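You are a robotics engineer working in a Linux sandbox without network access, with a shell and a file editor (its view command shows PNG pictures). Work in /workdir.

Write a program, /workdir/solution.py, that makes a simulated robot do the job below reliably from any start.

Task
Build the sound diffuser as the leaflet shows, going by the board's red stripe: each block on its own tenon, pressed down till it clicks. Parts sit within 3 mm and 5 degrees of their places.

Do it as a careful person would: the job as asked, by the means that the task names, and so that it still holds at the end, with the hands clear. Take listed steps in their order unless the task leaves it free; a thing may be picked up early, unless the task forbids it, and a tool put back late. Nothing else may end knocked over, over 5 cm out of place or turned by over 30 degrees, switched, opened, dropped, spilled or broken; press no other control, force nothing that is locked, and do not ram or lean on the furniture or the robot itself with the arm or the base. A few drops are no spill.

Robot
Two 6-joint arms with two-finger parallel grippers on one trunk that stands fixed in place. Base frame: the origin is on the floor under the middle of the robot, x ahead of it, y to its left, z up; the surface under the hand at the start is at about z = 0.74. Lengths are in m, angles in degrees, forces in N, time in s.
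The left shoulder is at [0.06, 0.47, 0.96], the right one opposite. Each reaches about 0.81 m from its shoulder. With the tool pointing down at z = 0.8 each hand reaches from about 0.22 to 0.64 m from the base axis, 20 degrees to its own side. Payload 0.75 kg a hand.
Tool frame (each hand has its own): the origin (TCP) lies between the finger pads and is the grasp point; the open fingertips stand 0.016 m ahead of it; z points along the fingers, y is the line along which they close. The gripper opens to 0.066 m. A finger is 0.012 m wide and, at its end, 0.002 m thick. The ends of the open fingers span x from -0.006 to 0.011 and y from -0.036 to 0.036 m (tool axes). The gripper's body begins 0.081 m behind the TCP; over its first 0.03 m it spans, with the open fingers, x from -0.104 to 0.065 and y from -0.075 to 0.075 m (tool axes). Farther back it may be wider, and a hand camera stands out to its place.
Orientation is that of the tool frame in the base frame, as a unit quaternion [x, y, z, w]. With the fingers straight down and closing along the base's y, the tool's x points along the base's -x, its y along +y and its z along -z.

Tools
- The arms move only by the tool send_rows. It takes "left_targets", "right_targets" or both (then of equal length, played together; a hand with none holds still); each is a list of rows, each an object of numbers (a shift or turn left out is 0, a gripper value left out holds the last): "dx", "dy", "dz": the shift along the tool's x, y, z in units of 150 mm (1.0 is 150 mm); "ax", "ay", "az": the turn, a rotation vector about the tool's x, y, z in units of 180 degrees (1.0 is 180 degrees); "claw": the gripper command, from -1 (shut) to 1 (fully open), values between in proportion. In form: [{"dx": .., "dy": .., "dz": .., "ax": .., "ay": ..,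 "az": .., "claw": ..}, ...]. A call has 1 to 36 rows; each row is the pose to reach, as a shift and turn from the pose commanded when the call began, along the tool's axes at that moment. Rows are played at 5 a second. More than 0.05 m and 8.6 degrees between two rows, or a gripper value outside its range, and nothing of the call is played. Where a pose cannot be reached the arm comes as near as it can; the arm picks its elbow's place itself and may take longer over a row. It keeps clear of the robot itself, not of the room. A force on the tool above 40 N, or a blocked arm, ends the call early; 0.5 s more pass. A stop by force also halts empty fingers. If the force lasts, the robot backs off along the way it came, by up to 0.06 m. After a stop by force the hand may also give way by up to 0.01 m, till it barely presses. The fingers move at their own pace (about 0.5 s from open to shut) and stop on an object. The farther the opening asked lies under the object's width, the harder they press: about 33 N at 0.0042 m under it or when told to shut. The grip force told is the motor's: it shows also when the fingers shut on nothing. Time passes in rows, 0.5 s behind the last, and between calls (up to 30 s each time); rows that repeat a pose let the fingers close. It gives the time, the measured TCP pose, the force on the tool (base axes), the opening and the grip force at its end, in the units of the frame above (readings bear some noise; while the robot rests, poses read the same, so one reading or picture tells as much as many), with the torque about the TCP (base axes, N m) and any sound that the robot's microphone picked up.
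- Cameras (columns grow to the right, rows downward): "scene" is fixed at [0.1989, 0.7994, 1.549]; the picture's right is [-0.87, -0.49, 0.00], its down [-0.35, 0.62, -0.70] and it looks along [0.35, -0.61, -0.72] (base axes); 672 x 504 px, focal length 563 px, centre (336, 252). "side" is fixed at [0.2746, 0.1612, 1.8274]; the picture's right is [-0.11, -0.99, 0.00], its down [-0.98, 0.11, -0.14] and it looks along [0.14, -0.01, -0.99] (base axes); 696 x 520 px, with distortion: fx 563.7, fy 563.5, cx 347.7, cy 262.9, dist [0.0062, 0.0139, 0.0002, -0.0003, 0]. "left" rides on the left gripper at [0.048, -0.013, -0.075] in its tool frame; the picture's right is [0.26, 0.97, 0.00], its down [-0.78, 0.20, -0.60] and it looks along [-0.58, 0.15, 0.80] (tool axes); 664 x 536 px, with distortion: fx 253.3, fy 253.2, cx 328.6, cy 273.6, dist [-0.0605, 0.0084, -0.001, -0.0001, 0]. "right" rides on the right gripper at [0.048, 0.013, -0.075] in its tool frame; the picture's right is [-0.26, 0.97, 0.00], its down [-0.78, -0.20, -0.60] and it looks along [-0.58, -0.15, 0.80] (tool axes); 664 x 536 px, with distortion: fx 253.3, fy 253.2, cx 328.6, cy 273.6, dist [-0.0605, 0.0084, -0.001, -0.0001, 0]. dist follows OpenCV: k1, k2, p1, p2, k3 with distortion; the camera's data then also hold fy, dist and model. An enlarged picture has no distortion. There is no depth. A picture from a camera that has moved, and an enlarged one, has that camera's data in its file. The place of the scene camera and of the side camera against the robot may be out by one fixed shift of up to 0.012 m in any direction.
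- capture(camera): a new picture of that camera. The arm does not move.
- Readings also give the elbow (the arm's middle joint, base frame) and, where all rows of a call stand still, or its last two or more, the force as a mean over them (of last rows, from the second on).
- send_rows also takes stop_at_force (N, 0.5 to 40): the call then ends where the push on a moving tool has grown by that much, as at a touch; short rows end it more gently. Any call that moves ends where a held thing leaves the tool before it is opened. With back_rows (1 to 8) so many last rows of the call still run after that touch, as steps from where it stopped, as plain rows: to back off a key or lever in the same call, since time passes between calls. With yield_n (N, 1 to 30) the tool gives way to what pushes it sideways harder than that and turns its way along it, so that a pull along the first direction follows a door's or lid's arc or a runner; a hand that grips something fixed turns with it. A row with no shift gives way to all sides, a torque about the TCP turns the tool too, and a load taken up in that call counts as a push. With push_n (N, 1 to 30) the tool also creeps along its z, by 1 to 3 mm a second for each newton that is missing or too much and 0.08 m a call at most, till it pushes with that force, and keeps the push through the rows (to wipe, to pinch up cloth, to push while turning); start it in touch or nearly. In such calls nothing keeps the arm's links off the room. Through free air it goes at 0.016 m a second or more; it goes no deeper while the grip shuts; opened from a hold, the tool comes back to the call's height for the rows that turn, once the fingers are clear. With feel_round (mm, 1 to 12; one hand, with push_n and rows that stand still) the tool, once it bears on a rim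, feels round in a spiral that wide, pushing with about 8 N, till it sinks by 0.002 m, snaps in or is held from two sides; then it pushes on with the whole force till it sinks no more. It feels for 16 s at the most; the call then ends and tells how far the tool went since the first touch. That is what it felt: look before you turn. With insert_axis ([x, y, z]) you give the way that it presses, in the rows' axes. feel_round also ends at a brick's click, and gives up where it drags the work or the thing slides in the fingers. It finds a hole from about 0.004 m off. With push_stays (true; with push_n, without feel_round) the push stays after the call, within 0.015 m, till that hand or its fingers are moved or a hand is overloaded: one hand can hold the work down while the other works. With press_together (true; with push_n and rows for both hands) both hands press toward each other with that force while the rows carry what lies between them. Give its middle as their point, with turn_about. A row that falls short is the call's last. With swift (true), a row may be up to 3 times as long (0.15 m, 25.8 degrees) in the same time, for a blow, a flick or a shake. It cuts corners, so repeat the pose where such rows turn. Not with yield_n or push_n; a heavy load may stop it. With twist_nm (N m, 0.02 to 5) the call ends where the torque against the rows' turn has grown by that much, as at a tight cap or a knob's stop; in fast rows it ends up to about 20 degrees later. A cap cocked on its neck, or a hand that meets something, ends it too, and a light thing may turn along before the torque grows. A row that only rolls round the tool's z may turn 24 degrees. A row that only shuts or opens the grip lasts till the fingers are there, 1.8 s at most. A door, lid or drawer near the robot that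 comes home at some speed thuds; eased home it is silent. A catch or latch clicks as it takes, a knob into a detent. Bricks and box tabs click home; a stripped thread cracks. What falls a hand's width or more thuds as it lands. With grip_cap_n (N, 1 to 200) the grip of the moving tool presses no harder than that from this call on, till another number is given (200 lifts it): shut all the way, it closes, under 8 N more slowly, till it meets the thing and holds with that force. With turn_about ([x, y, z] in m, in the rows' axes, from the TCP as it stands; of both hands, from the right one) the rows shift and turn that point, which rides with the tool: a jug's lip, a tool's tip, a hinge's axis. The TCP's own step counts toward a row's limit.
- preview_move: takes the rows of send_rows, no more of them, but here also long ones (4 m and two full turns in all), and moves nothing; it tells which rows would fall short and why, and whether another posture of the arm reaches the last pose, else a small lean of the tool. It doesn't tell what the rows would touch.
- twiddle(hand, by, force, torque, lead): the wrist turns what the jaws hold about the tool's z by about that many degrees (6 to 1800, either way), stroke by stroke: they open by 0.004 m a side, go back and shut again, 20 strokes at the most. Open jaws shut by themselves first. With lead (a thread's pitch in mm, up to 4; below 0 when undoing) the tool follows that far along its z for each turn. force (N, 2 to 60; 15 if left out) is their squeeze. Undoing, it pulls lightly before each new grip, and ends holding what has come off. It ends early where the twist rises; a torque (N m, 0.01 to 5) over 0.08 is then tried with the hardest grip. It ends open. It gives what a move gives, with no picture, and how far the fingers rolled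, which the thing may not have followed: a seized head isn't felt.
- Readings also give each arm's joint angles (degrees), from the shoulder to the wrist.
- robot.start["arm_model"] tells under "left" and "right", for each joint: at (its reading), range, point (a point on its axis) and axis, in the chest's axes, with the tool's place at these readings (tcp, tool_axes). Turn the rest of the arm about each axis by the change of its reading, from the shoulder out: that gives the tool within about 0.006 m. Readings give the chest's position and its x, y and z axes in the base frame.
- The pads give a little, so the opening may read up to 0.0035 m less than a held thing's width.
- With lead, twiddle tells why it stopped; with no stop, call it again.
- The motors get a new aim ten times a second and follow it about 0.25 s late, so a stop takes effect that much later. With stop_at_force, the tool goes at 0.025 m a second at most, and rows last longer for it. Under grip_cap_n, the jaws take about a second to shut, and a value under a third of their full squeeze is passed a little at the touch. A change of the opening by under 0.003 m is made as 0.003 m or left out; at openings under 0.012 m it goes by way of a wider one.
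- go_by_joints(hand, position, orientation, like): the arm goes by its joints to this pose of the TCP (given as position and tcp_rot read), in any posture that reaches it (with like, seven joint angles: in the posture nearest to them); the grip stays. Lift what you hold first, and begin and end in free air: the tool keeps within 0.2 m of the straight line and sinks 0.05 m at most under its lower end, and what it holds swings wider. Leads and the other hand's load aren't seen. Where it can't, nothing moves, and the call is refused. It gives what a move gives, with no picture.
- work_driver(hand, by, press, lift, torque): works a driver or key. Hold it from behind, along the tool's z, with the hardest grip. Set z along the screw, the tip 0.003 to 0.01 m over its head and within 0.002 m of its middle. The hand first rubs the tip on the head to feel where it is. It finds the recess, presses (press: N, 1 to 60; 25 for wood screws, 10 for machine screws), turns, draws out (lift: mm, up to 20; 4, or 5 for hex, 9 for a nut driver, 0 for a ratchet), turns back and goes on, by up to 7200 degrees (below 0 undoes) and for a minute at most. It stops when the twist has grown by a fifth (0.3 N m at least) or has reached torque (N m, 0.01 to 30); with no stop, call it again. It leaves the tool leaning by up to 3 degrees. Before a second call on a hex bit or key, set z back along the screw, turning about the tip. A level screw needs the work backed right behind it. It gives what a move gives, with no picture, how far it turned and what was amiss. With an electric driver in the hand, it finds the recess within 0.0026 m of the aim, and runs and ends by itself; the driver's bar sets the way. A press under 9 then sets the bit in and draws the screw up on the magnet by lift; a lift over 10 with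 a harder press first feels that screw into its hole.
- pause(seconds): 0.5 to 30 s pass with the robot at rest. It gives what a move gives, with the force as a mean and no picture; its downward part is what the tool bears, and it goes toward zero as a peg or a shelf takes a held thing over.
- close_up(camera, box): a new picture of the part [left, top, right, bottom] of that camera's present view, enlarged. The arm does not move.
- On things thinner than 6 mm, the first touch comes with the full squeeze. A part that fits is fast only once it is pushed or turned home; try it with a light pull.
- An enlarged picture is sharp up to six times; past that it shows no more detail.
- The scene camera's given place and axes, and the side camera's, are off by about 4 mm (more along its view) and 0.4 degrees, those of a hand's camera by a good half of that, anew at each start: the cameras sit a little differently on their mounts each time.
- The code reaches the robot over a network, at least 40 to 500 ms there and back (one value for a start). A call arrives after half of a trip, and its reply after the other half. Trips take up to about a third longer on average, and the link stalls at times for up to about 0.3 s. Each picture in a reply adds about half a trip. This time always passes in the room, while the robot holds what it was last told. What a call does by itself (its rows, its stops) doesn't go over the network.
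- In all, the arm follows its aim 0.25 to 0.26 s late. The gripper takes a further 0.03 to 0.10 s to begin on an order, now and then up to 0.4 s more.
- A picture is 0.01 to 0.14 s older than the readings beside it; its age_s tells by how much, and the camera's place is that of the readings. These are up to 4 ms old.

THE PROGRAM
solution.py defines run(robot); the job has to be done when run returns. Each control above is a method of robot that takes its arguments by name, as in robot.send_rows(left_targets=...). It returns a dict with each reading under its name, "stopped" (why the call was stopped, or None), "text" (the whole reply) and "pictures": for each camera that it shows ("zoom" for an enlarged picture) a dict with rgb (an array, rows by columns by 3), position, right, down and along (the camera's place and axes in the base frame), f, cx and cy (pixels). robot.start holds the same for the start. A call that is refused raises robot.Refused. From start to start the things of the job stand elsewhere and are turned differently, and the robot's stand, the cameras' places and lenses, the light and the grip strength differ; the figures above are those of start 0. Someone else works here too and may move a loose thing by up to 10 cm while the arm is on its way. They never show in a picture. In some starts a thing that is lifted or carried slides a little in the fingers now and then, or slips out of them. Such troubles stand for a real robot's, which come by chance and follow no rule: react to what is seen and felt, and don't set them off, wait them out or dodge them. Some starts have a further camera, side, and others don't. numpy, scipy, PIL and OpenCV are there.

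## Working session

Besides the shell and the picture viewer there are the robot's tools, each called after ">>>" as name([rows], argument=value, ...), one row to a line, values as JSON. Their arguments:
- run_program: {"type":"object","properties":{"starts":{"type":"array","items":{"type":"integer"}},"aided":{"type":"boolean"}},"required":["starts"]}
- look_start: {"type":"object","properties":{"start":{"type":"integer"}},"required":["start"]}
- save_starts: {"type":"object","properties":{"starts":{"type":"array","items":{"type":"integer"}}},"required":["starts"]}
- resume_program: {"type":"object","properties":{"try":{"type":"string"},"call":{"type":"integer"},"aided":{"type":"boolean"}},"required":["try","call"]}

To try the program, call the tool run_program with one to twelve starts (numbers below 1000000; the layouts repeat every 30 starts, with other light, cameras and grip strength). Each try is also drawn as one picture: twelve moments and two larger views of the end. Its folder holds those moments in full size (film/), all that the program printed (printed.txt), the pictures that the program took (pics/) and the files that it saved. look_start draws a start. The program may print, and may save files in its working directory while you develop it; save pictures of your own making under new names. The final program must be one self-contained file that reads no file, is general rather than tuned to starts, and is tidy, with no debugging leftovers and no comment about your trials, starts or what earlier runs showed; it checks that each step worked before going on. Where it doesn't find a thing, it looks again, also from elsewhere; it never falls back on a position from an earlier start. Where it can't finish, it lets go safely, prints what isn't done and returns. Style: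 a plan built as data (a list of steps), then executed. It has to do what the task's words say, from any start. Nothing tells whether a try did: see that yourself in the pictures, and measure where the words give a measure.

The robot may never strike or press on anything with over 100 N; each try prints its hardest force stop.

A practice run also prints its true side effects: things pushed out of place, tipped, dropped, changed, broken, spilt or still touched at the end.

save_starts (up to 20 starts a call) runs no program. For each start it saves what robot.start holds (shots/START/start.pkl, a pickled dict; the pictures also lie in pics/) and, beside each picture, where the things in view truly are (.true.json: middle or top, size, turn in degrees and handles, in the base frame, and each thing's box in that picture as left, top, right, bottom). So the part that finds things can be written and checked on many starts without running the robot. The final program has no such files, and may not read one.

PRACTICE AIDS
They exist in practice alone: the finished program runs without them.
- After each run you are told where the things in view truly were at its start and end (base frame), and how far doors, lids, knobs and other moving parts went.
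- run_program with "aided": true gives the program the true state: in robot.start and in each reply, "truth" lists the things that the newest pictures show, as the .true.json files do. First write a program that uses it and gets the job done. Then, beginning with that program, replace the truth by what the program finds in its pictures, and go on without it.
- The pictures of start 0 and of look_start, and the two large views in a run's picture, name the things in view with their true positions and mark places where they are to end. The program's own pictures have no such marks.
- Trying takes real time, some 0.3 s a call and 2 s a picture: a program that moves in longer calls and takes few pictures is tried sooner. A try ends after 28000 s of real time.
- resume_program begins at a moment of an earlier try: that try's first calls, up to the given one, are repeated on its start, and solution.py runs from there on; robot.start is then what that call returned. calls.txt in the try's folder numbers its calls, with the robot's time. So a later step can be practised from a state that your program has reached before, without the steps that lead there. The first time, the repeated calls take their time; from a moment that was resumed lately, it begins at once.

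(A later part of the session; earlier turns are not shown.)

View /workdir/view/scene0.png

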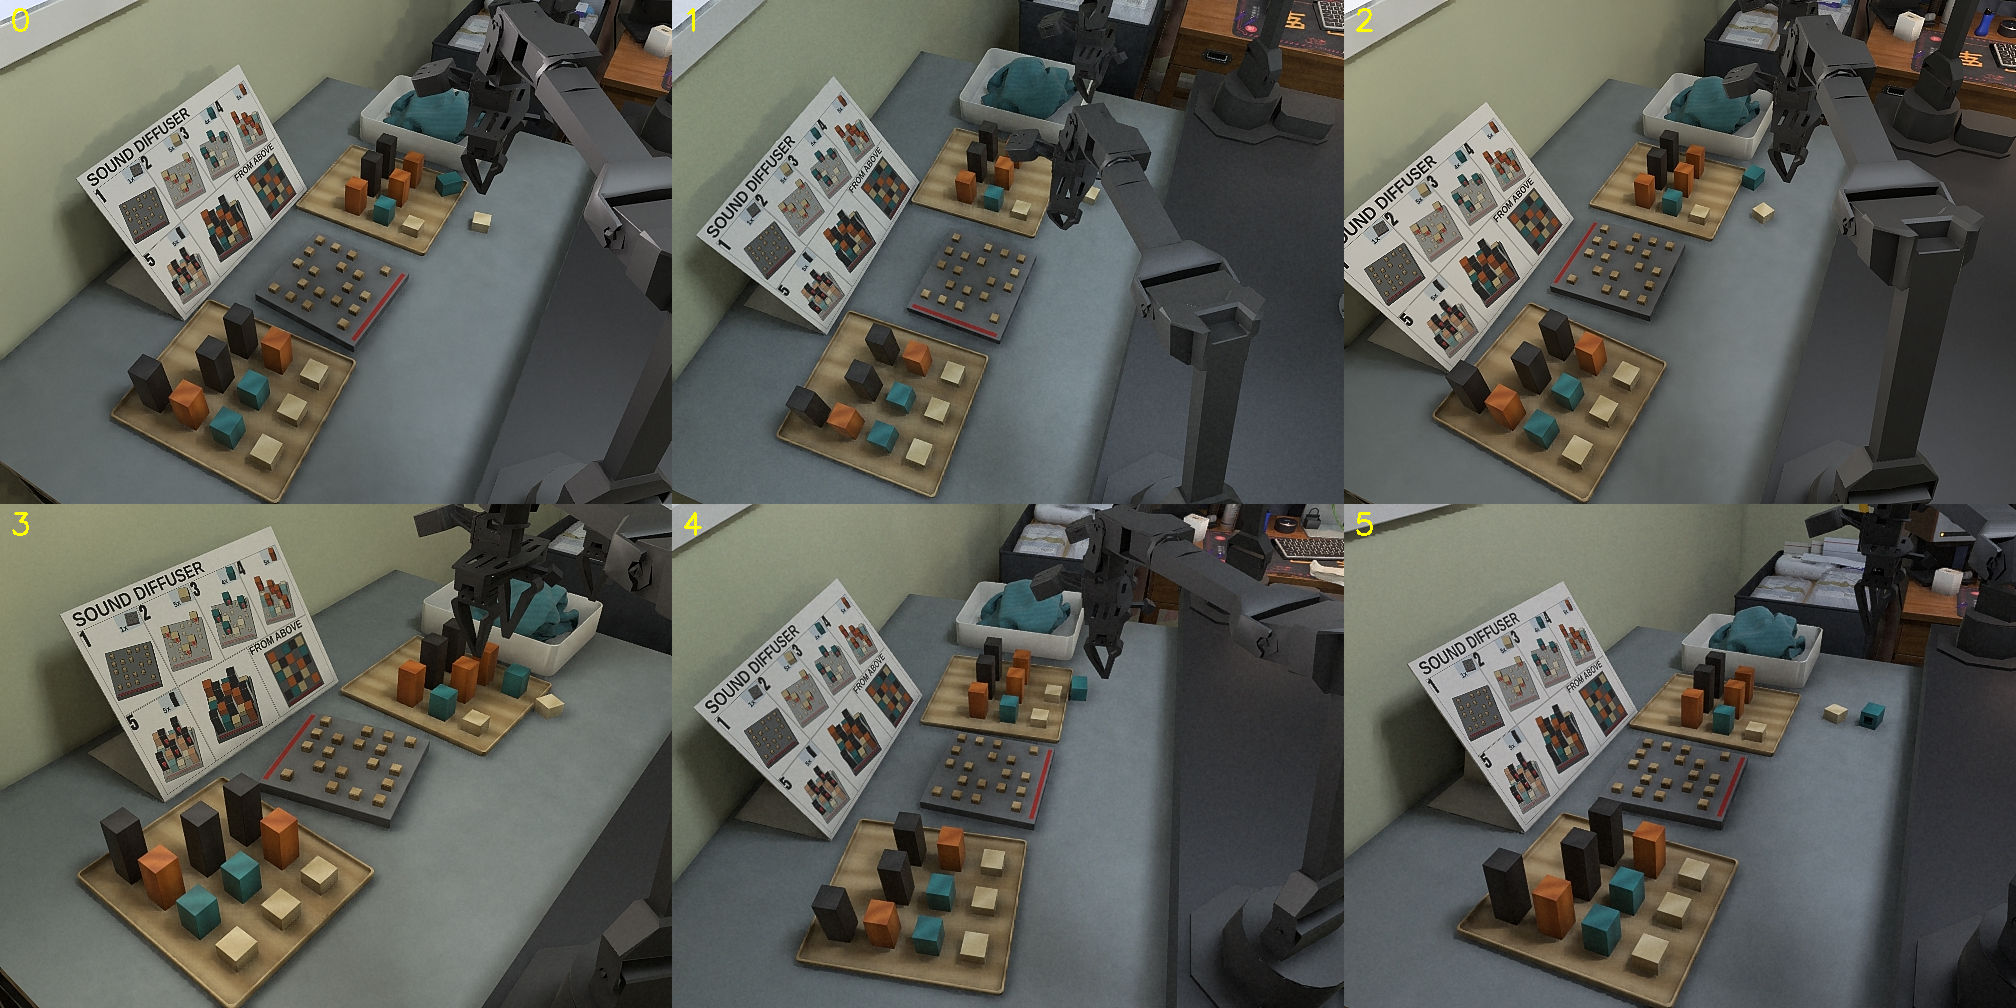

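View /workdir/view/scene1.png

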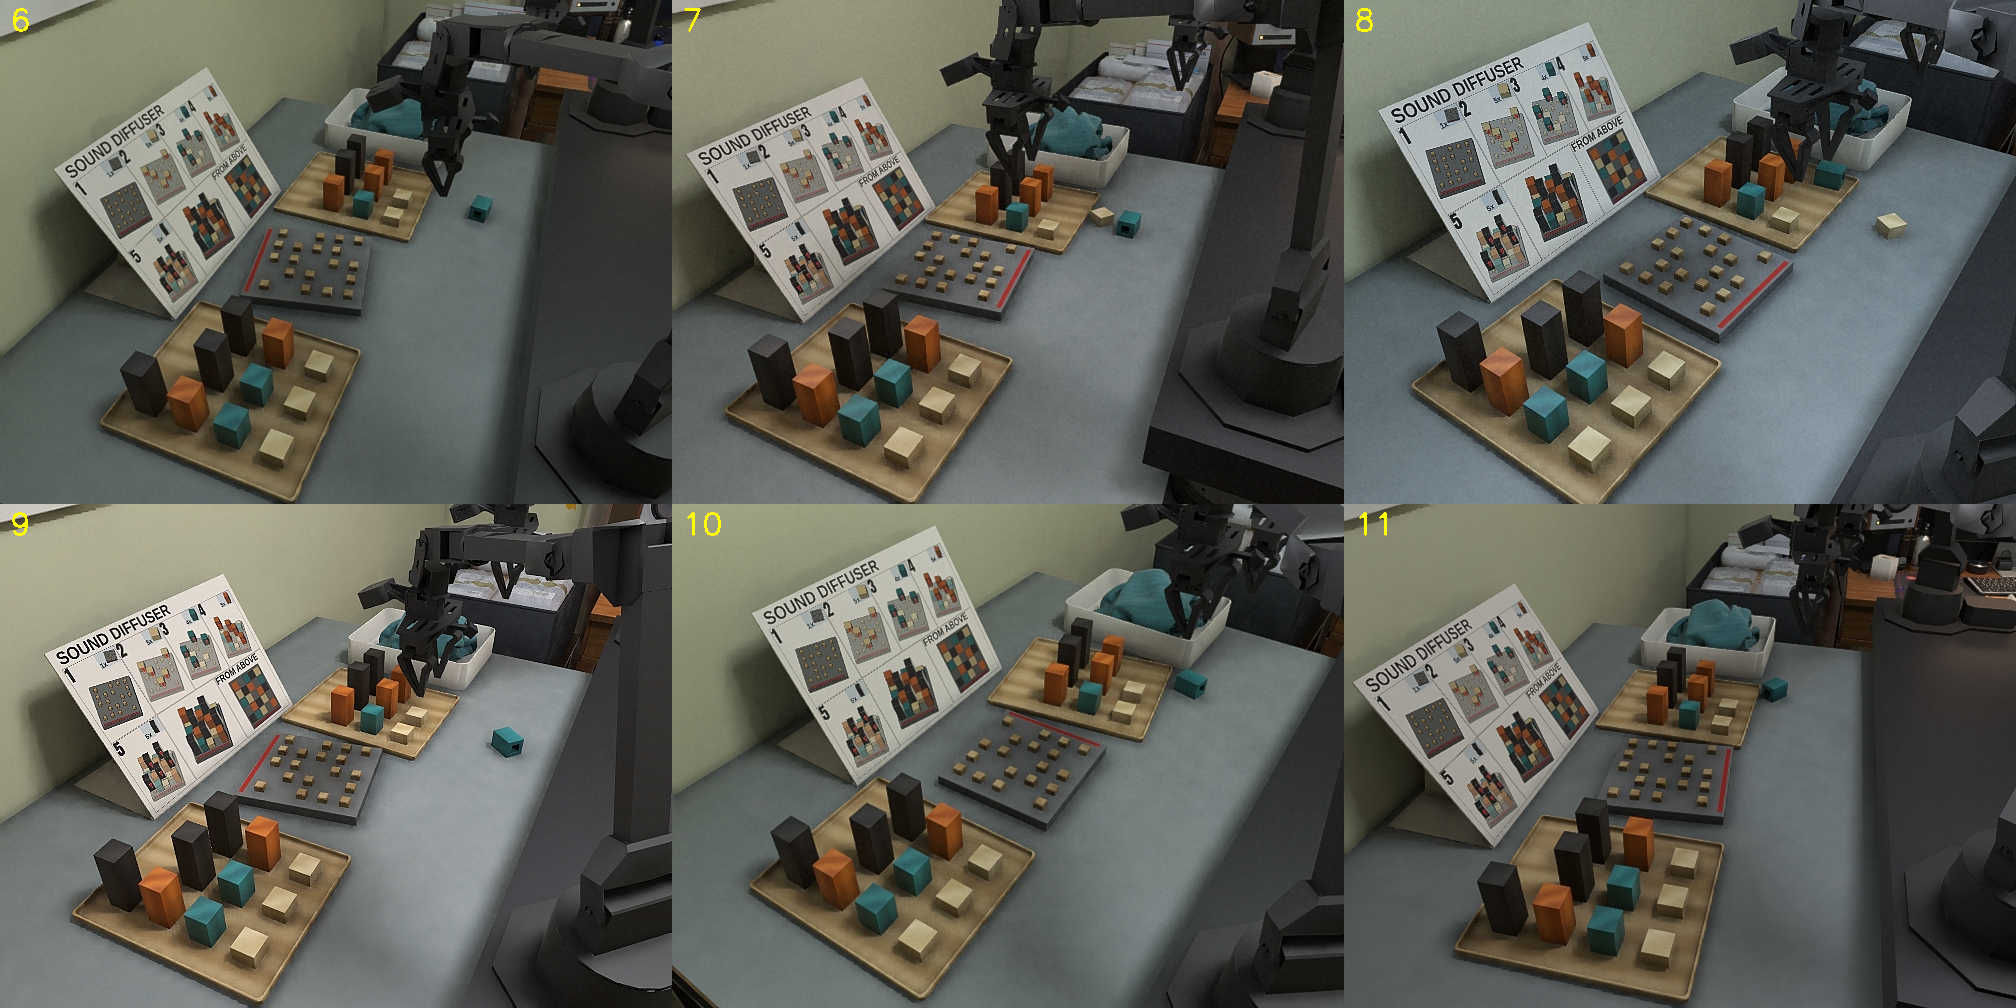

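View /workdir/view/scene3.png

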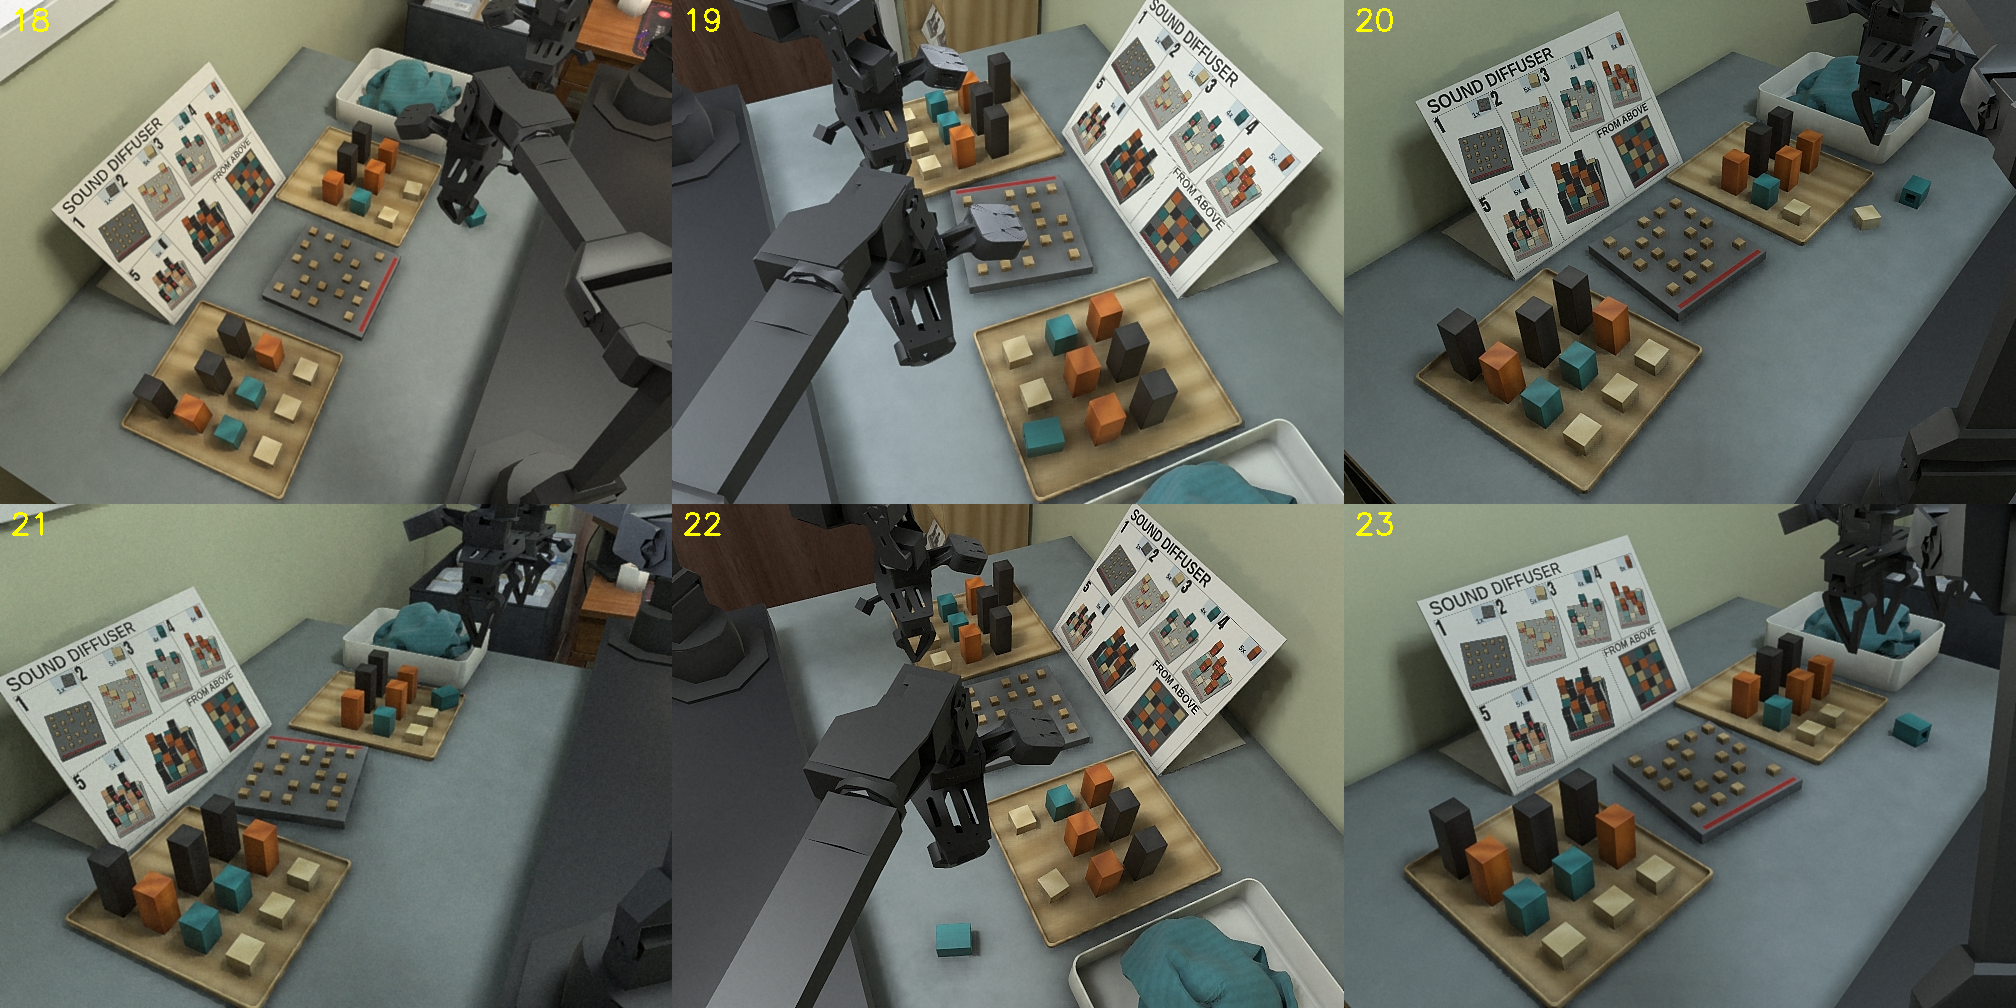

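```bash
cd /workdir; cat > truth.py <<'E'
import json,glob,pickle
import numpy as np
def things(s):
    out={}
    for f in glob.glob(f'shots/{s}/pics/*.true.json'):
        for t in json.load(open(f))['things']:
            out[(t['name'],tuple(t['centre']))]=t
    return list(out.values())
def start(s): return pickle.load(open(f'shots/{s}/start.pkl','rb'))
E
python3 -c "
from truth import *
from collections import Counter
for s in range(40):
    T=things(s)
    b=[t for t in T if 'board' in t['name']]
    print(s,len(T),list(start(s)['pictures'])[3:],[(t['centre'],t['yaw'],t['size']) for t in b],[(t['name'][:3],t['centre'],t['yaw'],t['tilt']) for t in T if (t['tilt'] or t['foot_top_z'][0]<0.742) and 'block' in t['name']], set(t['name'] for t in T)-{'low block','short block','medium block','tall block','diffuser board'})
"
cat > solution.py <<'E'
import numpy as np, cv2
def proj(c,P):
    d=np.array(P)-c['position']
    z=d@c['along']
    return np.array([c['cx']+c['f']*(d@c['right'])/z, c['cy']+c['f']*(d@c['down'])/z])
def run(robot):
    print([m for m in dir(robot) if not m.startswith('_')])
    s=robot.start
    print(s.get('truth'))
    r=robot.close_up(camera='scene',box=[70,50,330,330])
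    print(r['text']); print({k:v for k,v in r['pictures']['zoom'].items() if k!='rgb'}, r['pictures']['zoom']['rgb'].shape, list(r['pictures']))
    r=robot.close_up(camera='scene',box=[230,140,320,230])
    print({k:v for k,v in r['pictures']['zoom'].items() if k!='rgb'}, r['pictures']['zoom']['rgb'].shape)
    r=robot.close_up(camera='scene',box=[245,215,420,360])
    r=robot.close_up(camera='side',box=[170,0,430,130])
    r=robot.close_up(camera='side',box=[330,35,420,115])
    r=robot.close_up(camera='left',box=[140,300,380,500])
    print({k:v for k,v in r['pictures']['zoom'].items() if k!='rgb'}, r['pictures']['zoom']['rgb'].shape)
    r=robot.close_up(camera='scene',box=[420,160,510,240])
    print(r['text'])
E
```

```text
0 16 ['side'] [([0.535, 0.196, 0.756], -94.0, [0.2, 0.212, 0.033])] [('low', [0.353, -0.107, 0.752], -79.0, 0), ('sho', [0.455, -0.182, 0.761], 48.0, 90)] set()
1 16 ['side'] [([0.502, 0.136, 0.756], 179.0, [0.2, 0.212, 0.033])] [('low', [0.337, -0.173, 0.752], 173.0, 0), ('sho', [0.381, -0.257, 0.757], -92.0, 90)] set()
2 16 ['side'] [([0.568, 0.128, 0.756], 92.0, [0.2, 0.212, 0.033])] [('low', [0.342, -0.135, 0.752], -29.0, 0), ('sho', [0.397, -0.24, 0.757], 71.0, 90)] set()
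3 16 ['side'] [([0.562, 0.235, 0.756], 106.0, [0.2, 0.212, 0.033])] [('low', [0.383, -0.113, 0.752], 154.0, 0)] set()
4 16 ['side'] [([0.512, 0.17, 0.756], -90.0, [0.2, 0.212, 0.033])] [('sho', [0.389, -0.14, 0.757], 112.0, 90)] set()
5 16 ['side'] [([0.557, 0.129, 0.756], -86.0, [0.2, 0.212, 0.033])] [('low', [0.336, -0.211, 0.752], 63.0, 0), ('sho', [0.264, -0.22, 0.757], -103.0, 90)] set()
6 16 ['side'] [([0.57, 0.232, 0.756], 102.0, [0.2, 0.212, 0.033])] [('sho', [0.304, -0.068, 0.757], -98.0, 90)] set()
7 16 ['side'] [([0.561, 0.319, 0.756], -84.0, [0.2, 0.212, 0.033])] [('low', [0.388, 0.028, 0.752], 143.0, 0), ('sho', [0.329, 0.043, 0.757], -93.0, 90)] set()
8 16 ['side'] [([0.515, 0.218, 0.756], -93.0, [0.2, 0.212, 0.033])] [('low', [0.321, -0.062, 0.752], -123.0, 0), ('sho', [0.466, -0.14, 0.761], 4.0, 90)] set()
9 16 ['side'] [([0.559, 0.221, 0.756], 103.0, [0.2, 0.212, 0.033])] [('sho', [0.282, -0.039, 0.757], -38.0, 90)] set()
10 16 ['side'] [([0.527, 0.225, 0.756], 4.0, [0.2, 0.212, 0.033])] [('sho', [0.394, -0.152, 0.757], -12.0, 90)] set()
11 16 ['side'] [([0.525, 0.214, 0.756], -83.0, [0.2, 0.212, 0.033])] [('sho', [0.387, -0.147, 0.757], -124.0, 90)] set()
12 16 ['side'] [([0.575, 0.125, 0.756], -97.0, [0.2, 0.212, 0.033])] [('sho', [0.324, -0.176, 0.757], -147.0, 90)] set()
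13 16 ['side'] [([0.575, 0.128, 0.756], -106.0, [0.2, 0.212, 0.033])] [('sho', [0.332, -0.192, 0.757], -31.0, 90)] set()
14 16 ['side'] [([0.541, 0.231, 0.756], -95.0, [0.2, 0.212, 0.033])] [('low', [0.338, -0.081, 0.752], 5.0, 0), ('sho', [0.453, -0.116, 0.761], 87.0, 90)] set()
15 16 ['side'] [([0.544, 0.131, 0.756], -88.0, [0.2, 0.212, 0.033])] [('sho', [0.432, -0.186, 0.761], -106.0, 90)] set()
16 16 ['side'] [([0.599, 0.216, 0.756], 5.0, [0.2, 0.212, 0.033])] [] set()
17 16 ['side'] [([0.515, 0.222, 0.756], -83.0, [0.2, 0.212, 0.033])] [('sho', [0.459, -0.108, 0.761], 105.0, 90)] set()
18 16 ['side'] [([0.508, 0.212, 0.756], -88.0, [0.2, 0.212, 0.033])] [('sho', [0.312, -0.064, 0.757], 140.0, 90)] set()
19 16 ['side'] [([0.551, 0.138, 0.756], 169.0, [0.2, 0.212, 0.033])] [('sho', [0.44, -0.207, 0.761], -15.0, 90)] set()
20 16 ['side'] [([0.569, 0.235, 0.756], -97.0, [0.2, 0.212, 0.033])] [('low', [0.37, -0.041, 0.752], -126.0, 0), ('sho', [0.334, -0.156, 0.757], -88.0, 90)] set()
21 16 ['side'] [([0.586, 0.181, 0.756], 13.0, [0.2, 0.212, 0.033])] [('sho', [0.44, -0.182, 0.761], 58.0, 90)] set()
22 16 ['side'] [([0.554, 0.191, 0.756], -93.0, [0.2, 0.212, 0.033])] [('sho', [0.301, -0.164, 0.757], 160.0, 90)] set()
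23 16 ['side'] [([0.535, 0.128, 0.756], -102.0, [0.2, 0.212, 0.033])] [('sho', [0.343, -0.189, 0.757], -14.0, 90)] set()
24 16 ['side'] [([0.545, 0.233, 0.756], -88.0, [0.2, 0.212, 0.033])] [('sho', [0.332, -0.125, 0.757], -64.0, 90)] set()
25 16 ['side'] [([0.52, 0.121, 0.756], -178.0, [0.2, 0.212, 0.033])] [('sho', [0.309, -0.178, 0.757], 76.0, 90)] set()
26 16 ['side'] [([0.507, 0.22, 0.756], -81.0, [0.2, 0.212, 0.033])] [('sho', [0.371, -0.072, 0.757], -93.0, 90)] set()
27 16 ['side'] [([0.534, 0.212, 0.756], -90.0, [0.2, 0.212, 0.033])] [('low', [0.353, -0.071, 0.752], 179.0, 0), ('sho', [0.258, -0.062, 0.757], -174.0, 90)] set()
28 16 ['side'] [([0.572, 0.132, 0.756], -77.0, [0.2, 0.212, 0.033])] [('sho', [0.297, -0.154, 0.757], 135.0, 90)] set()
29 16 ['side'] [([0.587, 0.126, 0.756], -96.0, [0.2, 0.212, 0.033])] [('low', [0.354, -0.216, 0.752], 65.0, 0)] set()
30 16 ['side'] [([0.535, 0.196, 0.756], -94.0, [0.2, 0.212, 0.033])] [('low', [0.353, -0.107, 0.752], -79.0, 0), ('sho', [0.455, -0.182, 0.761], 48.0, 90)] set()
31 16 ['side'] [([0.502, 0.136, 0.756], 179.0, [0.2, 0.212, 0.033])] [('low', [0.337, -0.173, 0.752], 173.0, 0), ('sho', [0.381, -0.258, 0.757], -92.0, 90)] set()
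32 16 ['side'] [([0.568, 0.128, 0.756], 92.0, [0.2, 0.212, 0.033])] [('low', [0.342, -0.135, 0.752], -29.0, 0), ('sho', [0.397, -0.24, 0.757], 71.0, 90)] set()
33 16 ['side'] [([0.562, 0.235, 0.756], 106.0, [0.2, 0.212, 0.033])] [('low', [0.383, -0.113, 0.752], 154.0, 0)] set()
34 16 ['side'] [([0.512, 0.17, 0.756], -90.0, [0.2, 0.212, 0.033])] [('sho', [0.389, -0.14, 0.757], 112.0, 90)] set()
35 16 ['side'] [([0.557, 0.129, 0.756], -86.0, [0.2, 0.212, 0.033])] [('low', [0.336, -0.211, 0.752], 63.0, 0), ('sho', [0.264, -0.22, 0.757], -103.0, 90)] set()
36 16 ['side'] [([0.57, 0.232, 0.756], 102.0, [0.2, 0.212, 0.033])] [('sho', [0.304, -0.068, 0.757], -98.0, 90)] set()
37 16 ['side'] [([0.561, 0.319, 0.756], -84.0, [0.2, 0.212, 0.033])] [('low', [0.388, 0.028, 0.752], 143.0, 0), ('sho', [0.329, 0.043, 0.757], -93.0, 90)] set()
38 16 ['side'] [([0.515, 0.218, 0.756], -93.0, [0.2, 0.212, 0.033])] [('low', [0.321, -0.062, 0.752], -123.0, 0), ('sho', [0.466, -0.14, 0.761], 4.0, 90)] set()
39 16 ['side'] [([0.559, 0.221, 0.756], 103.0, [0.2, 0.212, 0.033])] [('sho', [0.282, -0.039, 0.757], -38.0, 90)] set()
```

>>> run_program(starts=[0], aided=true)

```text
start 0: the program ran to its end; ended at 1 s after 7 calls; force stops 0; side effects: none; picture: runs/003_start0/film.png
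truly, at the start (base frame, m): diffuser board middle [0.535, 0.196, 0.756], turned -94.0 degrees; low block middle [0.462, 0.524, 0.756], turned -88.0 degrees; low block middle [0.47, -0.023, 0.756], turned -90.0 degrees; low block middle [0.465, 0.449, 0.756], turned -88.0 degrees; low block middle [0.353, -0.107, 0.752], turned -79.0 degrees; low block middle [0.468, 0.378, 0.756], turned -88.0 degrees; short block middle [0.455, -0.182, 0.761], turned 48.0 degrees; short block middle [0.529, 0.525, 0.768], turned -88.0 degrees; short block middle [0.537, -0.025, 0.768], turned -90.0 degrees; short block middle [0.532, 0.454, 0.768], turned -88.0 degrees; medium block middle [0.537, -0.094, 0.78], turned -90.0 degrees; medium block middle [0.535, 0.382, 0.78], turned -88.0 degrees; medium block middle [0.537, -0.167, 0.78], turned -90.0 degrees; medium block middle [0.596, 0.528, 0.78], turned -88.0 degrees; medium block middle [0.604, -0.025, 0.78], turned -90.0 degrees; tall block middle [0.599, 0.458, 0.792], turned -88.0 degrees
truly, at the end (base frame, m): diffuser board middle [0.535, 0.196, 0.756], turned -94.0 degrees; low block middle [0.462, 0.524, 0.756], turned -88.0 degrees; low block middle [0.47, -0.023, 0.756], turned -90.0 degrees; low block middle [0.465, 0.449, 0.756], turned -88.0 degrees; low block middle [0.353, -0.107, 0.752], turned -79.0 degrees; low block middle [0.468, 0.378, 0.756], turned -88.0 degrees; short block middle [0.455, -0.182, 0.761], turned 48.0 degrees; short block middle [0.529, 0.525, 0.768], turned -88.0 degrees; short block middle [0.537, -0.025, 0.768], turned -90.0 degrees; short block middle [0.532, 0.454, 0.768], turned -88.0 degrees; medium block middle [0.537, -0.094, 0.78], turned -90.0 degrees; medium block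 middle [0.535, 0.382, 0.78], turned -88.0 degrees; medium block middle [0.537, -0.167, 0.78], turned -90.0 degrees; medium block middle [0.596, 0.528, 0.78], turned -88.0 degrees; medium block middle [0.604, -0.025, 0.78], turned -90.0 degrees; tall block middle [0.599, 0.458, 0.792], turned -88.0 degrees
 0.035, 0.024], 'yaw': -79.0, 'tilt': 0, 'foot_top_z': [0.74, 0.764]}, {'name': 'low block', 'centre': [0.468, 0.378, 0.756], 'size': [0.035, 0.035, 0.024], 'yaw': -88.0, 'tilt': 0, 'foot_top_z': [0.744, 0.768]}, {'name': 'short block', 'centre': [0.455, -0.182, 0.761], 'size': [0.035, 0.035, 0.048], 'yaw': 48.0, 'tilt': 90, 'foot_top_z': [0.744, 0.779]}, {'name': 'short block', 'centre': [0.529, 0.525, 0.768], 'size': [0.035, 0.035, 0.048], 'yaw': -88.0, 'tilt': 0, 'foot_top_z': [0.744, 0.792]}, {'name': 'short block', 'centre': [0.537, -0.025, 0.768], 'size': [0.035, 0.035, 0.048], 'yaw': -90.0, 'tilt': 0, 'foot_top_z': [0.744, 0.792]}, {'name': 'short block', 'centre': [0.532, 0.454, 0.768], 'size': [0.035, 0.035, 0.048], 'yaw': -88.0, 'tilt': 0, 'foot_top_z': [0.744, 0.792]}, {'name': 'medium block', 'centre': [0.537, -0.094, 0.78], 'size': [0.035, 0.035, 0.072], 'yaw': -90.0, 'tilt': 0, 'foot_top_z': [0.744, 0.816]}, {'name': 'medium block', 'centre': [0.535, 0.382, 0.78], 'size': [0.035, 0.035, 0.072], 'yaw': -88.0, 'tilt': 0, 'foot_top_z': [0.744, 0.816]}, {'name': 'medium block', 'centre': [0.537, -0.167, 0.78], 'size': [0.035, 0.035, 0.072], 'yaw': -90.0, 'tilt': 0, 'foot_top_z': [0.744, 0.816]}, {'name': 'medium block', 'centre': [0.596, 0.528, 0.78], 'size': [0.035, 0.035, 0.072], 'yaw': -88.0, 'tilt': 0, 'foot_top_z': [0.744, 0.816]}, {'name': 'medium block', 'centre': [0.604, -0.025, 0.78], 'size': [0.035, 0.035, 0.072], 'yaw': -90.0, 'tilt': 0, 'foot_top_z':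 [0.744, 0.816]}, {'name': 'tall block', 'centre': [0.599, 0.458, 0.792], 'size': [0.035, 0.035, 0.096], 'yaw': -88.0, 'tilt': 0, 'foot_top_z': [0.744, 0.84]}]
1.80 times; it has an f, cx and cy of its own
{'position': array([0.1989, 0.7994, 1.549 ]), 'right': array([-0.8692, -0.4945,  0.    ]), 'down': array([-0.3541,  0.6224, -0.6981]), 'along': array([ 0.3452, -0.6067, -0.716 ]), 'f': 1013.7, 'cx': 580.8, 'cy': 363.6, 'age_s': 0.069} (504, 672, 3) ['zoom']
{'position': array([0.1989, 0.7994, 1.549 ]), 'right': array([-0.8692, -0.4945,  0.    ]), 'down': array([-0.3541,  0.6224, -0.6981]), 'along': array([ 0.3452, -0.6067, -0.716 ]), 'f': 3153.6, 'cx': 677.6, 'cy': 627.2, 'age_s': 0.089} (504, 672, 3)
{'position': array([0.27  , 0.1453, 1.1516]), 'right': array([-0.2535,  0.9673,  0.0118]), 'down': array([0.7801, 0.1972, 0.5938]), 'along': array([ 0.572 ,  0.1598, -0.8045]), 'f': 619.9, 'cx': 515.5, 'cy': -65.1, 'age_s': 0.064} (536, 664, 3)
6.30 times; it has an f, cx and cy of its own
```

```bash
cd /workdir; ls -R runs/003_start0; cat runs/003_start0/calls.txt; head -c 600 runs/003_start0/printed.txt; grep -n "clock" -A22 runs/003_start0/printed.txt | cut -c1-300 | head -30
```

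```text
runs/003_start0:
calls.txt
film
film.png
pics
printed.txt
solution.py

runs/003_start0/film:
00_0s.png
01_0s.png
02_0s.png
03_0s.png
04_0s.png
05_0s.png
06_1s.png
07_1s.png
08_1s.png
09_1s.png
10_1s.png
11_1s.png

runs/003_start0/pics:
000_left.json
000_left.png
000_right.json
000_right.png
000_scene.json
000_scene.png
000_side.json
000_side.png
001_zoom.json
001_zoom.png
002_zoom.json
002_zoom.png
003_zoom.json
003_zoom.png
004_zoom.json
004_zoom.png
005_zoom.json
005_zoom.png
006_zoom.json
006_zoom.png
007_zoom.json
007_zoom.png
1 0.1 s close_up
2 0.2 s close_up
3 0.3 s close_up
4 0.5 s close_up
5 0.6 s close_up
6 0.7 s close_up
7 0.8 s close_up
['Refused', 'start']
[{'name': 'diffuser board', 'centre': [0.535, 0.196, 0.756], 'size': [0.2, 0.212, 0.033], 'yaw': -94.0, 'tilt': 0, 'foot_top_z': [0.74, 0.773]}, {'name': 'low block', 'centre': [0.462, 0.524, 0.756], 'size': [0.035, 0.035, 0.024], 'yaw': -88.0, 'tilt': 0, 'foot_top_z': [0.744, 0.768]}, {'name': 'low block', 'centre': [0.47, -0.023, 0.756], 'size': [0.035, 0.035, 0.024], 'yaw': -90.0, 'tilt': 0, 'foot_top_z': [0.744, 0.768]}, {'name': 'low block', 'centre': [0.465, 0.449, 0.756], 'size': [0.035, 0.035, 0.024], 'yaw': -88.0, 'tilt': 0, 'foot_top_z': [0.744, 0.768]}, {'name':
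```

```bash
cd /workdir; cat > mont.py <<'E'
import sys,cv2,numpy as np
def mont(files,out,cols=3,w=None):
    ims=[cv2.imread(f) if isinstance(f,str) else f for f in files]
    w=w or ims[0].shape[1]; h=int(round(max(i.shape[0]*w/i.shape[1] for i in ims)))
    o=[]
    for f,i in zip(files,ims):
        j=cv2.resize(i,(w,int(round(i.shape[0]*w/i.shape[1]))),interpolation=cv2.INTER_AREA if w<i.shape[1] else cv2.INTER_CUBIC)
        c=np.zeros((h,w,3),np.uint8); c[:j.shape[0]]=j
        if isinstance(f,str): cv2.putText(c,f.split('/')[-1][:-4],(5,15),0,0.5,(0,255,255),1)
        o.append(c)
    while len(o)%cols: o.append(np.zeros_like(o[0]))
    cv2.imwrite(out,np.vstack([np.hstack(o[i:i+cols]) for i in range(0,len(o),cols)]))
if __name__=='__main__':
    mont(sys.argv[4:],sys.argv[1],int(sys.argv[2]),int(sys.argv[3]) or None)
E
python3 mont.py view/a.png 3 0 runs/003_start0/pics/00[1-57]_zoom.png; tail -n 8 runs/003_start0/printed.txt | cut -c1-300
```

```text
['Refused', 'start']
[{'name': 'diffuser board', 'centre': [0.535, 0.196, 0.756], 'size': [0.2, 0.212, 0.033], 'yaw': -94.0, 'tilt': 0, 'foot_top_z': [0.74, 0.773]}, {'name': 'low block', 'centre': [0.462, 0.524, 0.756], 'size': [0.035, 0.035, 0.024], 'yaw': -88.0, 'tilt': 0, 'foot_top_z': [0.744, 0.768]}, {'name': 'low
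1.80 times; it has an f, cx and cy of its own
{'position': array([0.1989, 0.7994, 1.549 ]), 'right': array([-0.8692, -0.4945,  0.    ]), 'down': array([-0.3541,  0.6224, -0.6981]), 'along': array([ 0.3452, -0.6067, -0.716 ]), 'f': 1013.7, 'cx': 580.8, 'cy': 363.6, 'age_s': 0.069} (504, 672, 3) ['zoom']
{'position': array([0.1989, 0.7994, 1.549 ]), 'right': array([-0.8692, -0.4945,  0.    ]), 'down': array([-0.3541,  0.6224, -0.6981]), 'along': array([ 0.3452, -0.6067, -0.716 ]), 'f': 3153.6, 'cx': 677.6, 'cy': 627.2, 'age_s': 0.089} (504, 672, 3)
{'position': array([0.27  , 0.1453, 1.1516]), 'right': array([-0.2535,  0.9673,  0.0118]), 'down': array([0.7801, 0.1972, 0.5938]), 'along': array([ 0.572 ,  0.1598, -0.8045]), 'f': 619.9, 'cx': 515.5, 'cy': -65.1, 'age_s': 0.064} (536, 664, 3)
6.30 times; it has an f, cx and cy of its own
```

View /workdir/view/a.png

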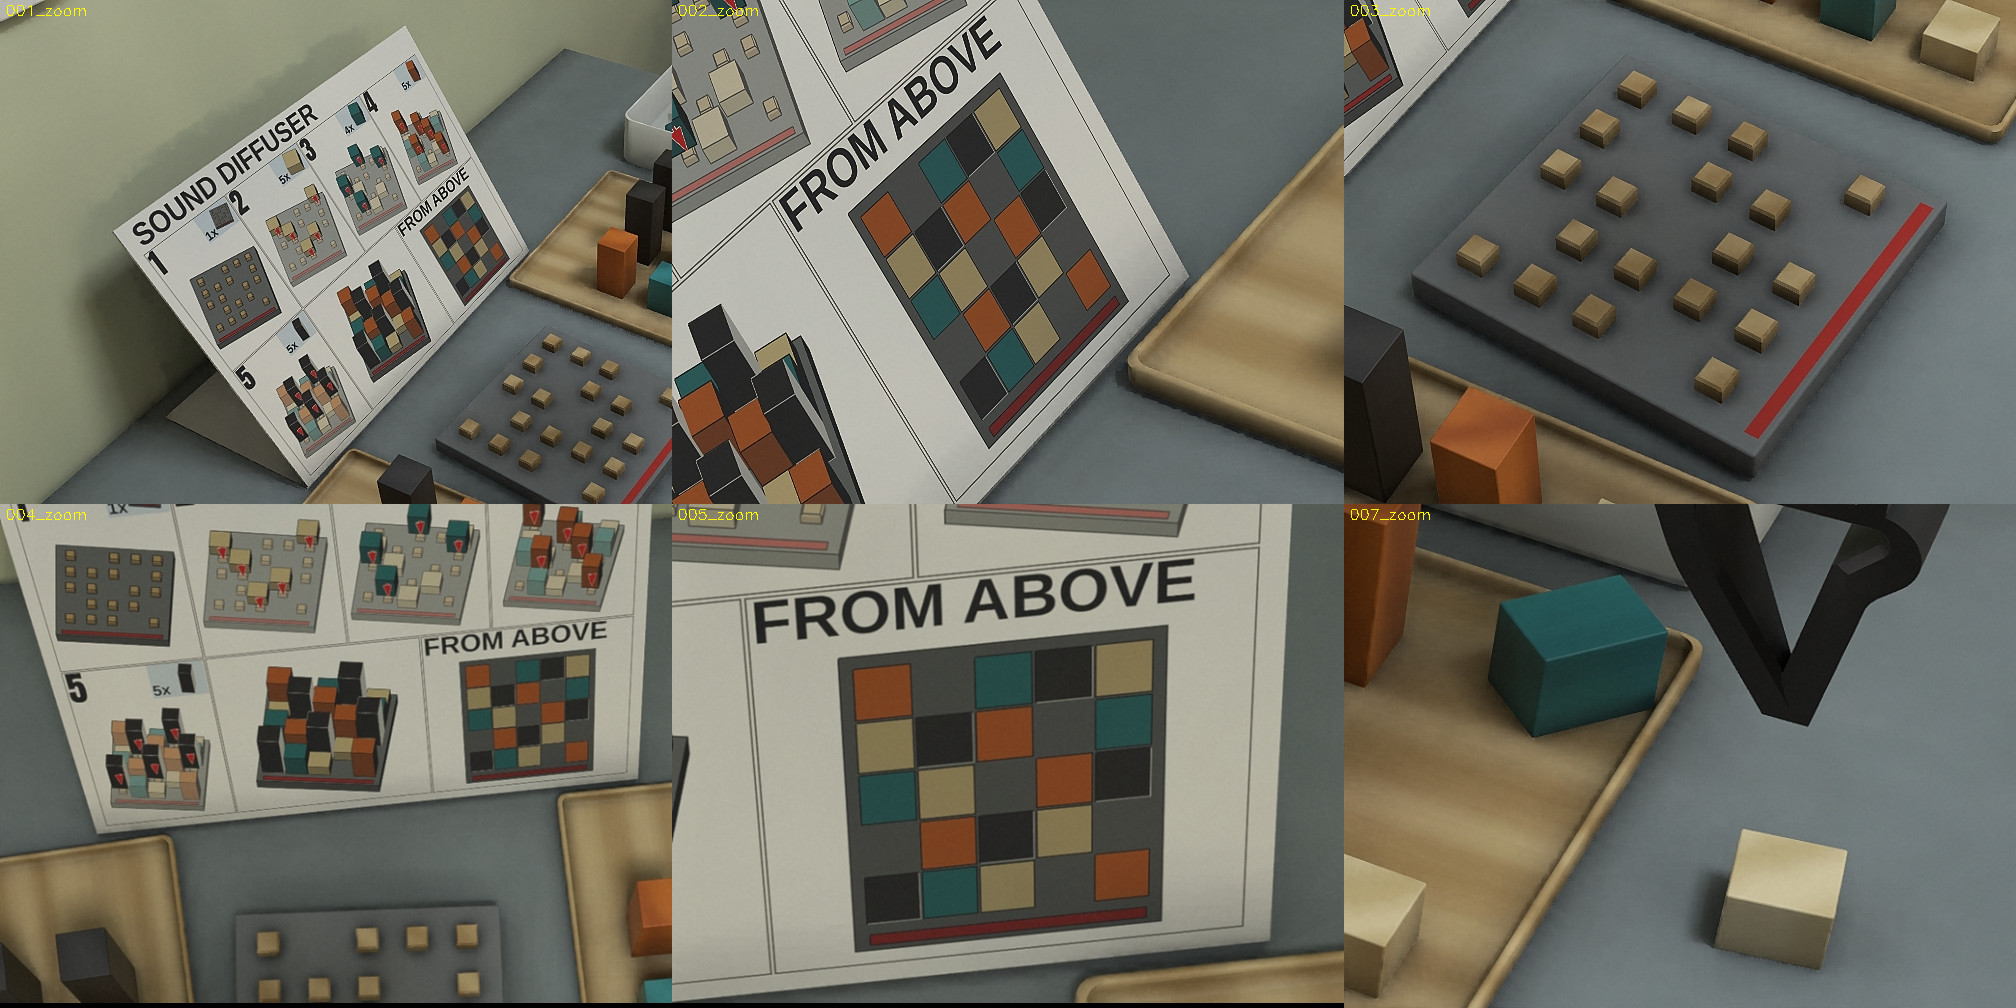

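```bash
cd /workdir; python3 -c "
from truth import *
import numpy as np
L=np.array([0.06,0.47]);R=np.array([0.06,-0.47])
for s in range(30):
    T=things(s); d=start(s)
    b=[t for t in T if 'board' in t['name']][0]
    c=np.array(b['centre'][:2]); a=np.radians(b['yaw'])
    cs=[c+np.array([[np.cos(a),-np.sin(a)],[np.sin(a),np.cos(a)]])@np.array([i,j])*0.074 for i in(-1,1) for j in(-1,1)]
    bl=[t for t in T if 'block' in t['name']]
    lt=[t for t in bl if t['centre'][1]>c[1]]; rt=[t for t in bl if t['centre'][1]<c[1]]
    fl=max(lt,key=lambda t:np.linalg.norm(t['centre'][:2]-L)); fr=max(rt,key=lambda t:np.linalg.norm(t['centre'][:2]-R))
    print(s,'board far L %.3f'%max(np.linalg.norm(x-L) for x in cs),'| left',fl['name'][:3],fl['centre'][:2],fl['yaw'],'%.3f'%np.linalg.norm(fl['centre'][:2]-L),'| right',fr['name'][:3],fr['centre'][:2],fr['yaw'],'%.3f'%np.linalg.norm(fr['centre'][:2]-R), d['chest position'],d['left_position'],d['right_position'],d['arm_model']['left']['point'][1])
"
python3 -c "
import pickle, numpy as np, cv2
from mont import mont
ims=[]
for s in [1,2,3,4,5,6,7,10,16,29,30,31]:
    d=pickle.load(open(f'shots/{s}/start.pkl','rb'))
    im=d['pictures']['side']['rgb'][:,:,::-1].copy()
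    cv2.putText(im,str(s),(10,30),0,1,(0,255,255),2)
    ims.append(im)
mont(ims,'view/a.png',4,500)
"
```

```text
0 board far L 0.648 | left tal [0.599, 0.458] -88.0 0.539 | right med [0.604, -0.025] -90.0 0.703 [0.0001, -0.0, 0.9601] [0.3171, 0.1583, 1.0764] [0.3192, -0.1532, 1.0547] [0.06, 0.47, 0.0]
1 board far L 0.658 | left tal [0.595, 0.409] -89.0 0.538 | right med [0.604, -0.075] -90.0 0.672 [0.0, 0.0001, 0.96] [0.3448, 0.0781, 0.9821] [0.3856, -0.2459, 0.9857] [0.06, 0.47, 0.0]
2 board far L 0.716 | left med [0.59, 0.482] -94.0 0.530 | right med [0.604, -0.075] -90.0 0.672 [0.0, -0.0002, 0.9601] [0.2814, 0.0692, 1.0621] [0.3494, -0.2306, 1.0548] [0.06, 0.47, 0.0]
3 board far L 0.659 | left med [0.585, 0.58] -91.0 0.536 | right med [0.591, 0.015] -90.0 0.719 [0.0001, -0.0002, 0.9598] [0.3649, 0.2049, 1.0383] [0.3428, -0.0862, 1.0063] [0.06, 0.47, 0.0]
4 board far L 0.645 | left tal [0.582, 0.446] -85.0 0.523 | right med [0.589, -0.013] -88.0 0.699 [0.0001, -0.0, 0.9602] [0.3331, 0.1197, 1.0205] [0.3309, -0.1267, 0.9965] [0.06, 0.47, 0.0]
5 board far L 0.707 | left tal [0.582, 0.413] -91.0 0.525 | right med [0.604, -0.075] -90.0 0.672 [-0.0002, -0.0001, 0.96] [0.283, 0.0634, 1.0612] [0.3029, -0.1841, 1.0889] [0.06, 0.47, 0.0]
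6 board far L 0.667 | left med [0.603, 0.582] -91.0 0.554 | right med [0.604, 0.025] -90.0 0.736 [0.0002, -0.0, 0.9601] [0.3532, 0.224, 1.002] [0.2727, -0.0973, 1.0692] [0.06, 0.47, 0.0]
7 board far L 0.621 | left med [0.581, 0.679] -93.0 0.561 | right med [0.604, 0.125] -90.0 0.806 [0.0001, -0.0002, 0.9598] [0.4374, 0.3544, 1.0043] [0.2881, -0.0305, 1.0417] [0.06, 0.47, 0.0]
8 board far L 0.620 | left med [0.574, 0.554] -91.0 0.521 | right med [0.604, 0.025] -90.0 0.736 [-0.0001, -0.0001, 0.9601] [0.3604, 0.2125, 0.997] [0.3385, -0.1045, 1.0153] [0.06, 0.47, 0.0]
9 board far L 0.662 | left med [0.575, 0.576] -87.0 0.526 | right med [0.604, 0.025] -90.0 0.736 [-0.0001, 0.0002, 0.9602] [0.3863, 0.16, 0.9594] [0.3398, -0.1003, 1.034] [0.06, 0.47, 0.0]
10 board far L 0.630 | left med [0.58, 0.581] -87.0 0.532 | right med [0.589, 0.031] -78.0 0.729 [0.0001, -0.0, 0.96] [0.3276, 0.135, 1.0436] [0.3248, -0.1417, 1.0047] [0.06, 0.47, 0.0]
11 board far L 0.634 | left med [0.572, 0.558] -88.0 0.520 | right med [0.604, 0.025] -90.0 0.736 [-0.0, 0.0, 0.9601] [0.3288, 0.1328, 1.034] [0.2814, -0.07, 1.0667] [0.06, 0.47, 0.0]
12 board far L 0.720 | left tal [0.589, 0.413] -83.0 0.532 | right med [0.604, -0.075] -90.0 0.672 [-0.0, -0.0001, 0.9601] [0.3419, 0.093, 1.0359] [0.3972, -0.2194, 1.0103] [0.06, 0.47, 0.0]
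13 board far L 0.713 | left tal [0.596, 0.411] -92.0 0.539 | right med [0.604, -0.075] -90.0 0.672 [-0.0, -0.0, 0.9598] [0.3438, 0.0846, 1.002] [0.3789, -0.1759, 1.0028] [0.06, 0.47, 0.0]
14 board far L 0.634 | left med [0.596, 0.572] -95.0 0.546 | right med [0.604, 0.025] -90.0 0.736 [-0.0002, 0.0, 0.9601] [0.3825, 0.169, 0.979] [0.3269, -0.1365, 1.0432] [0.06, 0.47, 0.0]
15 board far L 0.695 | left tal [0.591, 0.404] -90.0 0.535 | right med [0.579, -0.055] -86.0 0.665 [-0.0001, -0.0002, 0.9602] [0.2676, 0.1123, 1.083] [0.3195, -0.1526, 1.0588] [0.06, 0.47, 0.0]
16 board far L 0.698 | left med [0.604, 0.576] -90.0 0.554 | right med [0.594, 0.013] -89.0 0.720 [0.0002, 0.0002, 0.96] [0.3253, 0.1408, 1.0248] [0.389, -0.1526, 0.9805] [0.06, 0.47, 0.0]
17 board far L 0.622 | left med [0.585, 0.563] -92.0 0.533 | right med [0.584, 0.021] -87.0 0.718 [0.0, 0.0, 0.96] [0.309, 0.1738, 1.067] [0.3254, -0.1398, 1.02] [0.06, 0.47, 0.0]
18 board far L 0.619 | left med [0.582, 0.564] -86.0 0.530 | right med [0.604, 0.025] -90.0 0.736 [0.0001, 0.0, 0.9599] [0.3153, 0.1613, 1.0375] [0.2778, -0.0841, 1.072] [0.06, 0.47, 0.0]
19 board far L 0.691 | left tal [0.591, 0.41] -89.0 0.534 | right med [0.592, -0.084] -92.0 0.657 [-0.0, -0.0, 0.9601] [0.3438, 0.0839, 1.0256] [0.3242, -0.1417, 1.0007] [0.06, 0.47, 0.0]
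20 board far L 0.655 | left med [0.575, 0.584] -85.0 0.527 | right med [0.604, 0.025] -90.0 0.736 [0.0, 0.0003, 0.96] [0.3044, 0.1815, 1.0722] [0.2674, -0.1123, 1.0649] [0.06, 0.47, 0.0]
21 board far L 0.705 | left med [0.604, 0.526] -90.0 0.547 | right med [0.584, -0.027] -87.0 0.686 [0.0, 0.0, 0.9599] [0.3139, 0.1644, 1.0706] [0.3194, -0.152, 1.0197] [0.06, 0.47, 0.0]
22 board far L 0.667 | left med [0.604, 0.526] -90.0 0.547 | right med [0.604, -0.025] -90.0 0.703 [0.0, 0.0, 0.9599] [0.3774, 0.1806, 1.0099] [0.3217, -0.1476, 1.0306] [0.06, 0.47, 0.0]
23 board far L 0.684 | left tal [0.592, 0.407] -92.0 0.536 | right med [0.604, -0.075] -90.0 0.672 [0.0001, -0.0001, 0.96] [0.3396, 0.1, 1.036] [0.3227, -0.1456, 0.9982] [0.06, 0.47, 0.0]
24 board far L 0.641 | left med [0.593, 0.584] -90.0 0.545 | right med [0.604, 0.025] -90.0 0.736 [-0.0, -0.0, 0.9599] [0.3282, 0.1346, 1.0283] [0.3932, -0.1403, 0.9583] [0.06, 0.47, 0.0]
25 board far L 0.682 | left tal [0.588, 0.384] -89.0 0.535 | right med [0.604, -0.075] -90.0 0.672 [-0.0002, 0.0001, 0.9599] [0.2788, 0.081, 1.0586] [0.3787, -0.1773, 1.0006] [0.06, 0.47, 0.0]
26 board far L 0.616 | left med [0.574, 0.571] -89.0 0.524 | right med [0.604, 0.025] -90.0 0.736 [0.0001, 0.0, 0.9598] [0.3612, 0.2115, 1.0382] [0.3386, -0.1031, 1.0088] [0.06, 0.47, 0.0]
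27 board far L 0.641 | left med [0.575, 0.575] -83.0 0.526 | right med [0.604, 0.025] -90.0 0.736 [-0.0, -0.0, 0.96] [0.3151, 0.1621, 1.0799] [0.2641, -0.1206, 1.0893] [0.06, 0.47, 0.0]
28 board far L 0.718 | left tal [0.58, 0.416] -85.0 0.523 | right med [0.604, -0.075] -90.0 0.672 [0.0001, -0.0, 0.9601] [0.2774, 0.0854, 1.0541] [0.4398, -0.285, 1.0166] [0.06, 0.47, 0.0]
29 board far L 0.730 | left tal [0.59, 0.409] -85.0 0.533 | right med [0.604, -0.075] -90.0 0.672 [0.0001, -0.0, 0.9598] [0.3356, 0.112, 1.0382] [0.3604, -0.2122, 1.0464] [0.06, 0.47, 0.0]
```

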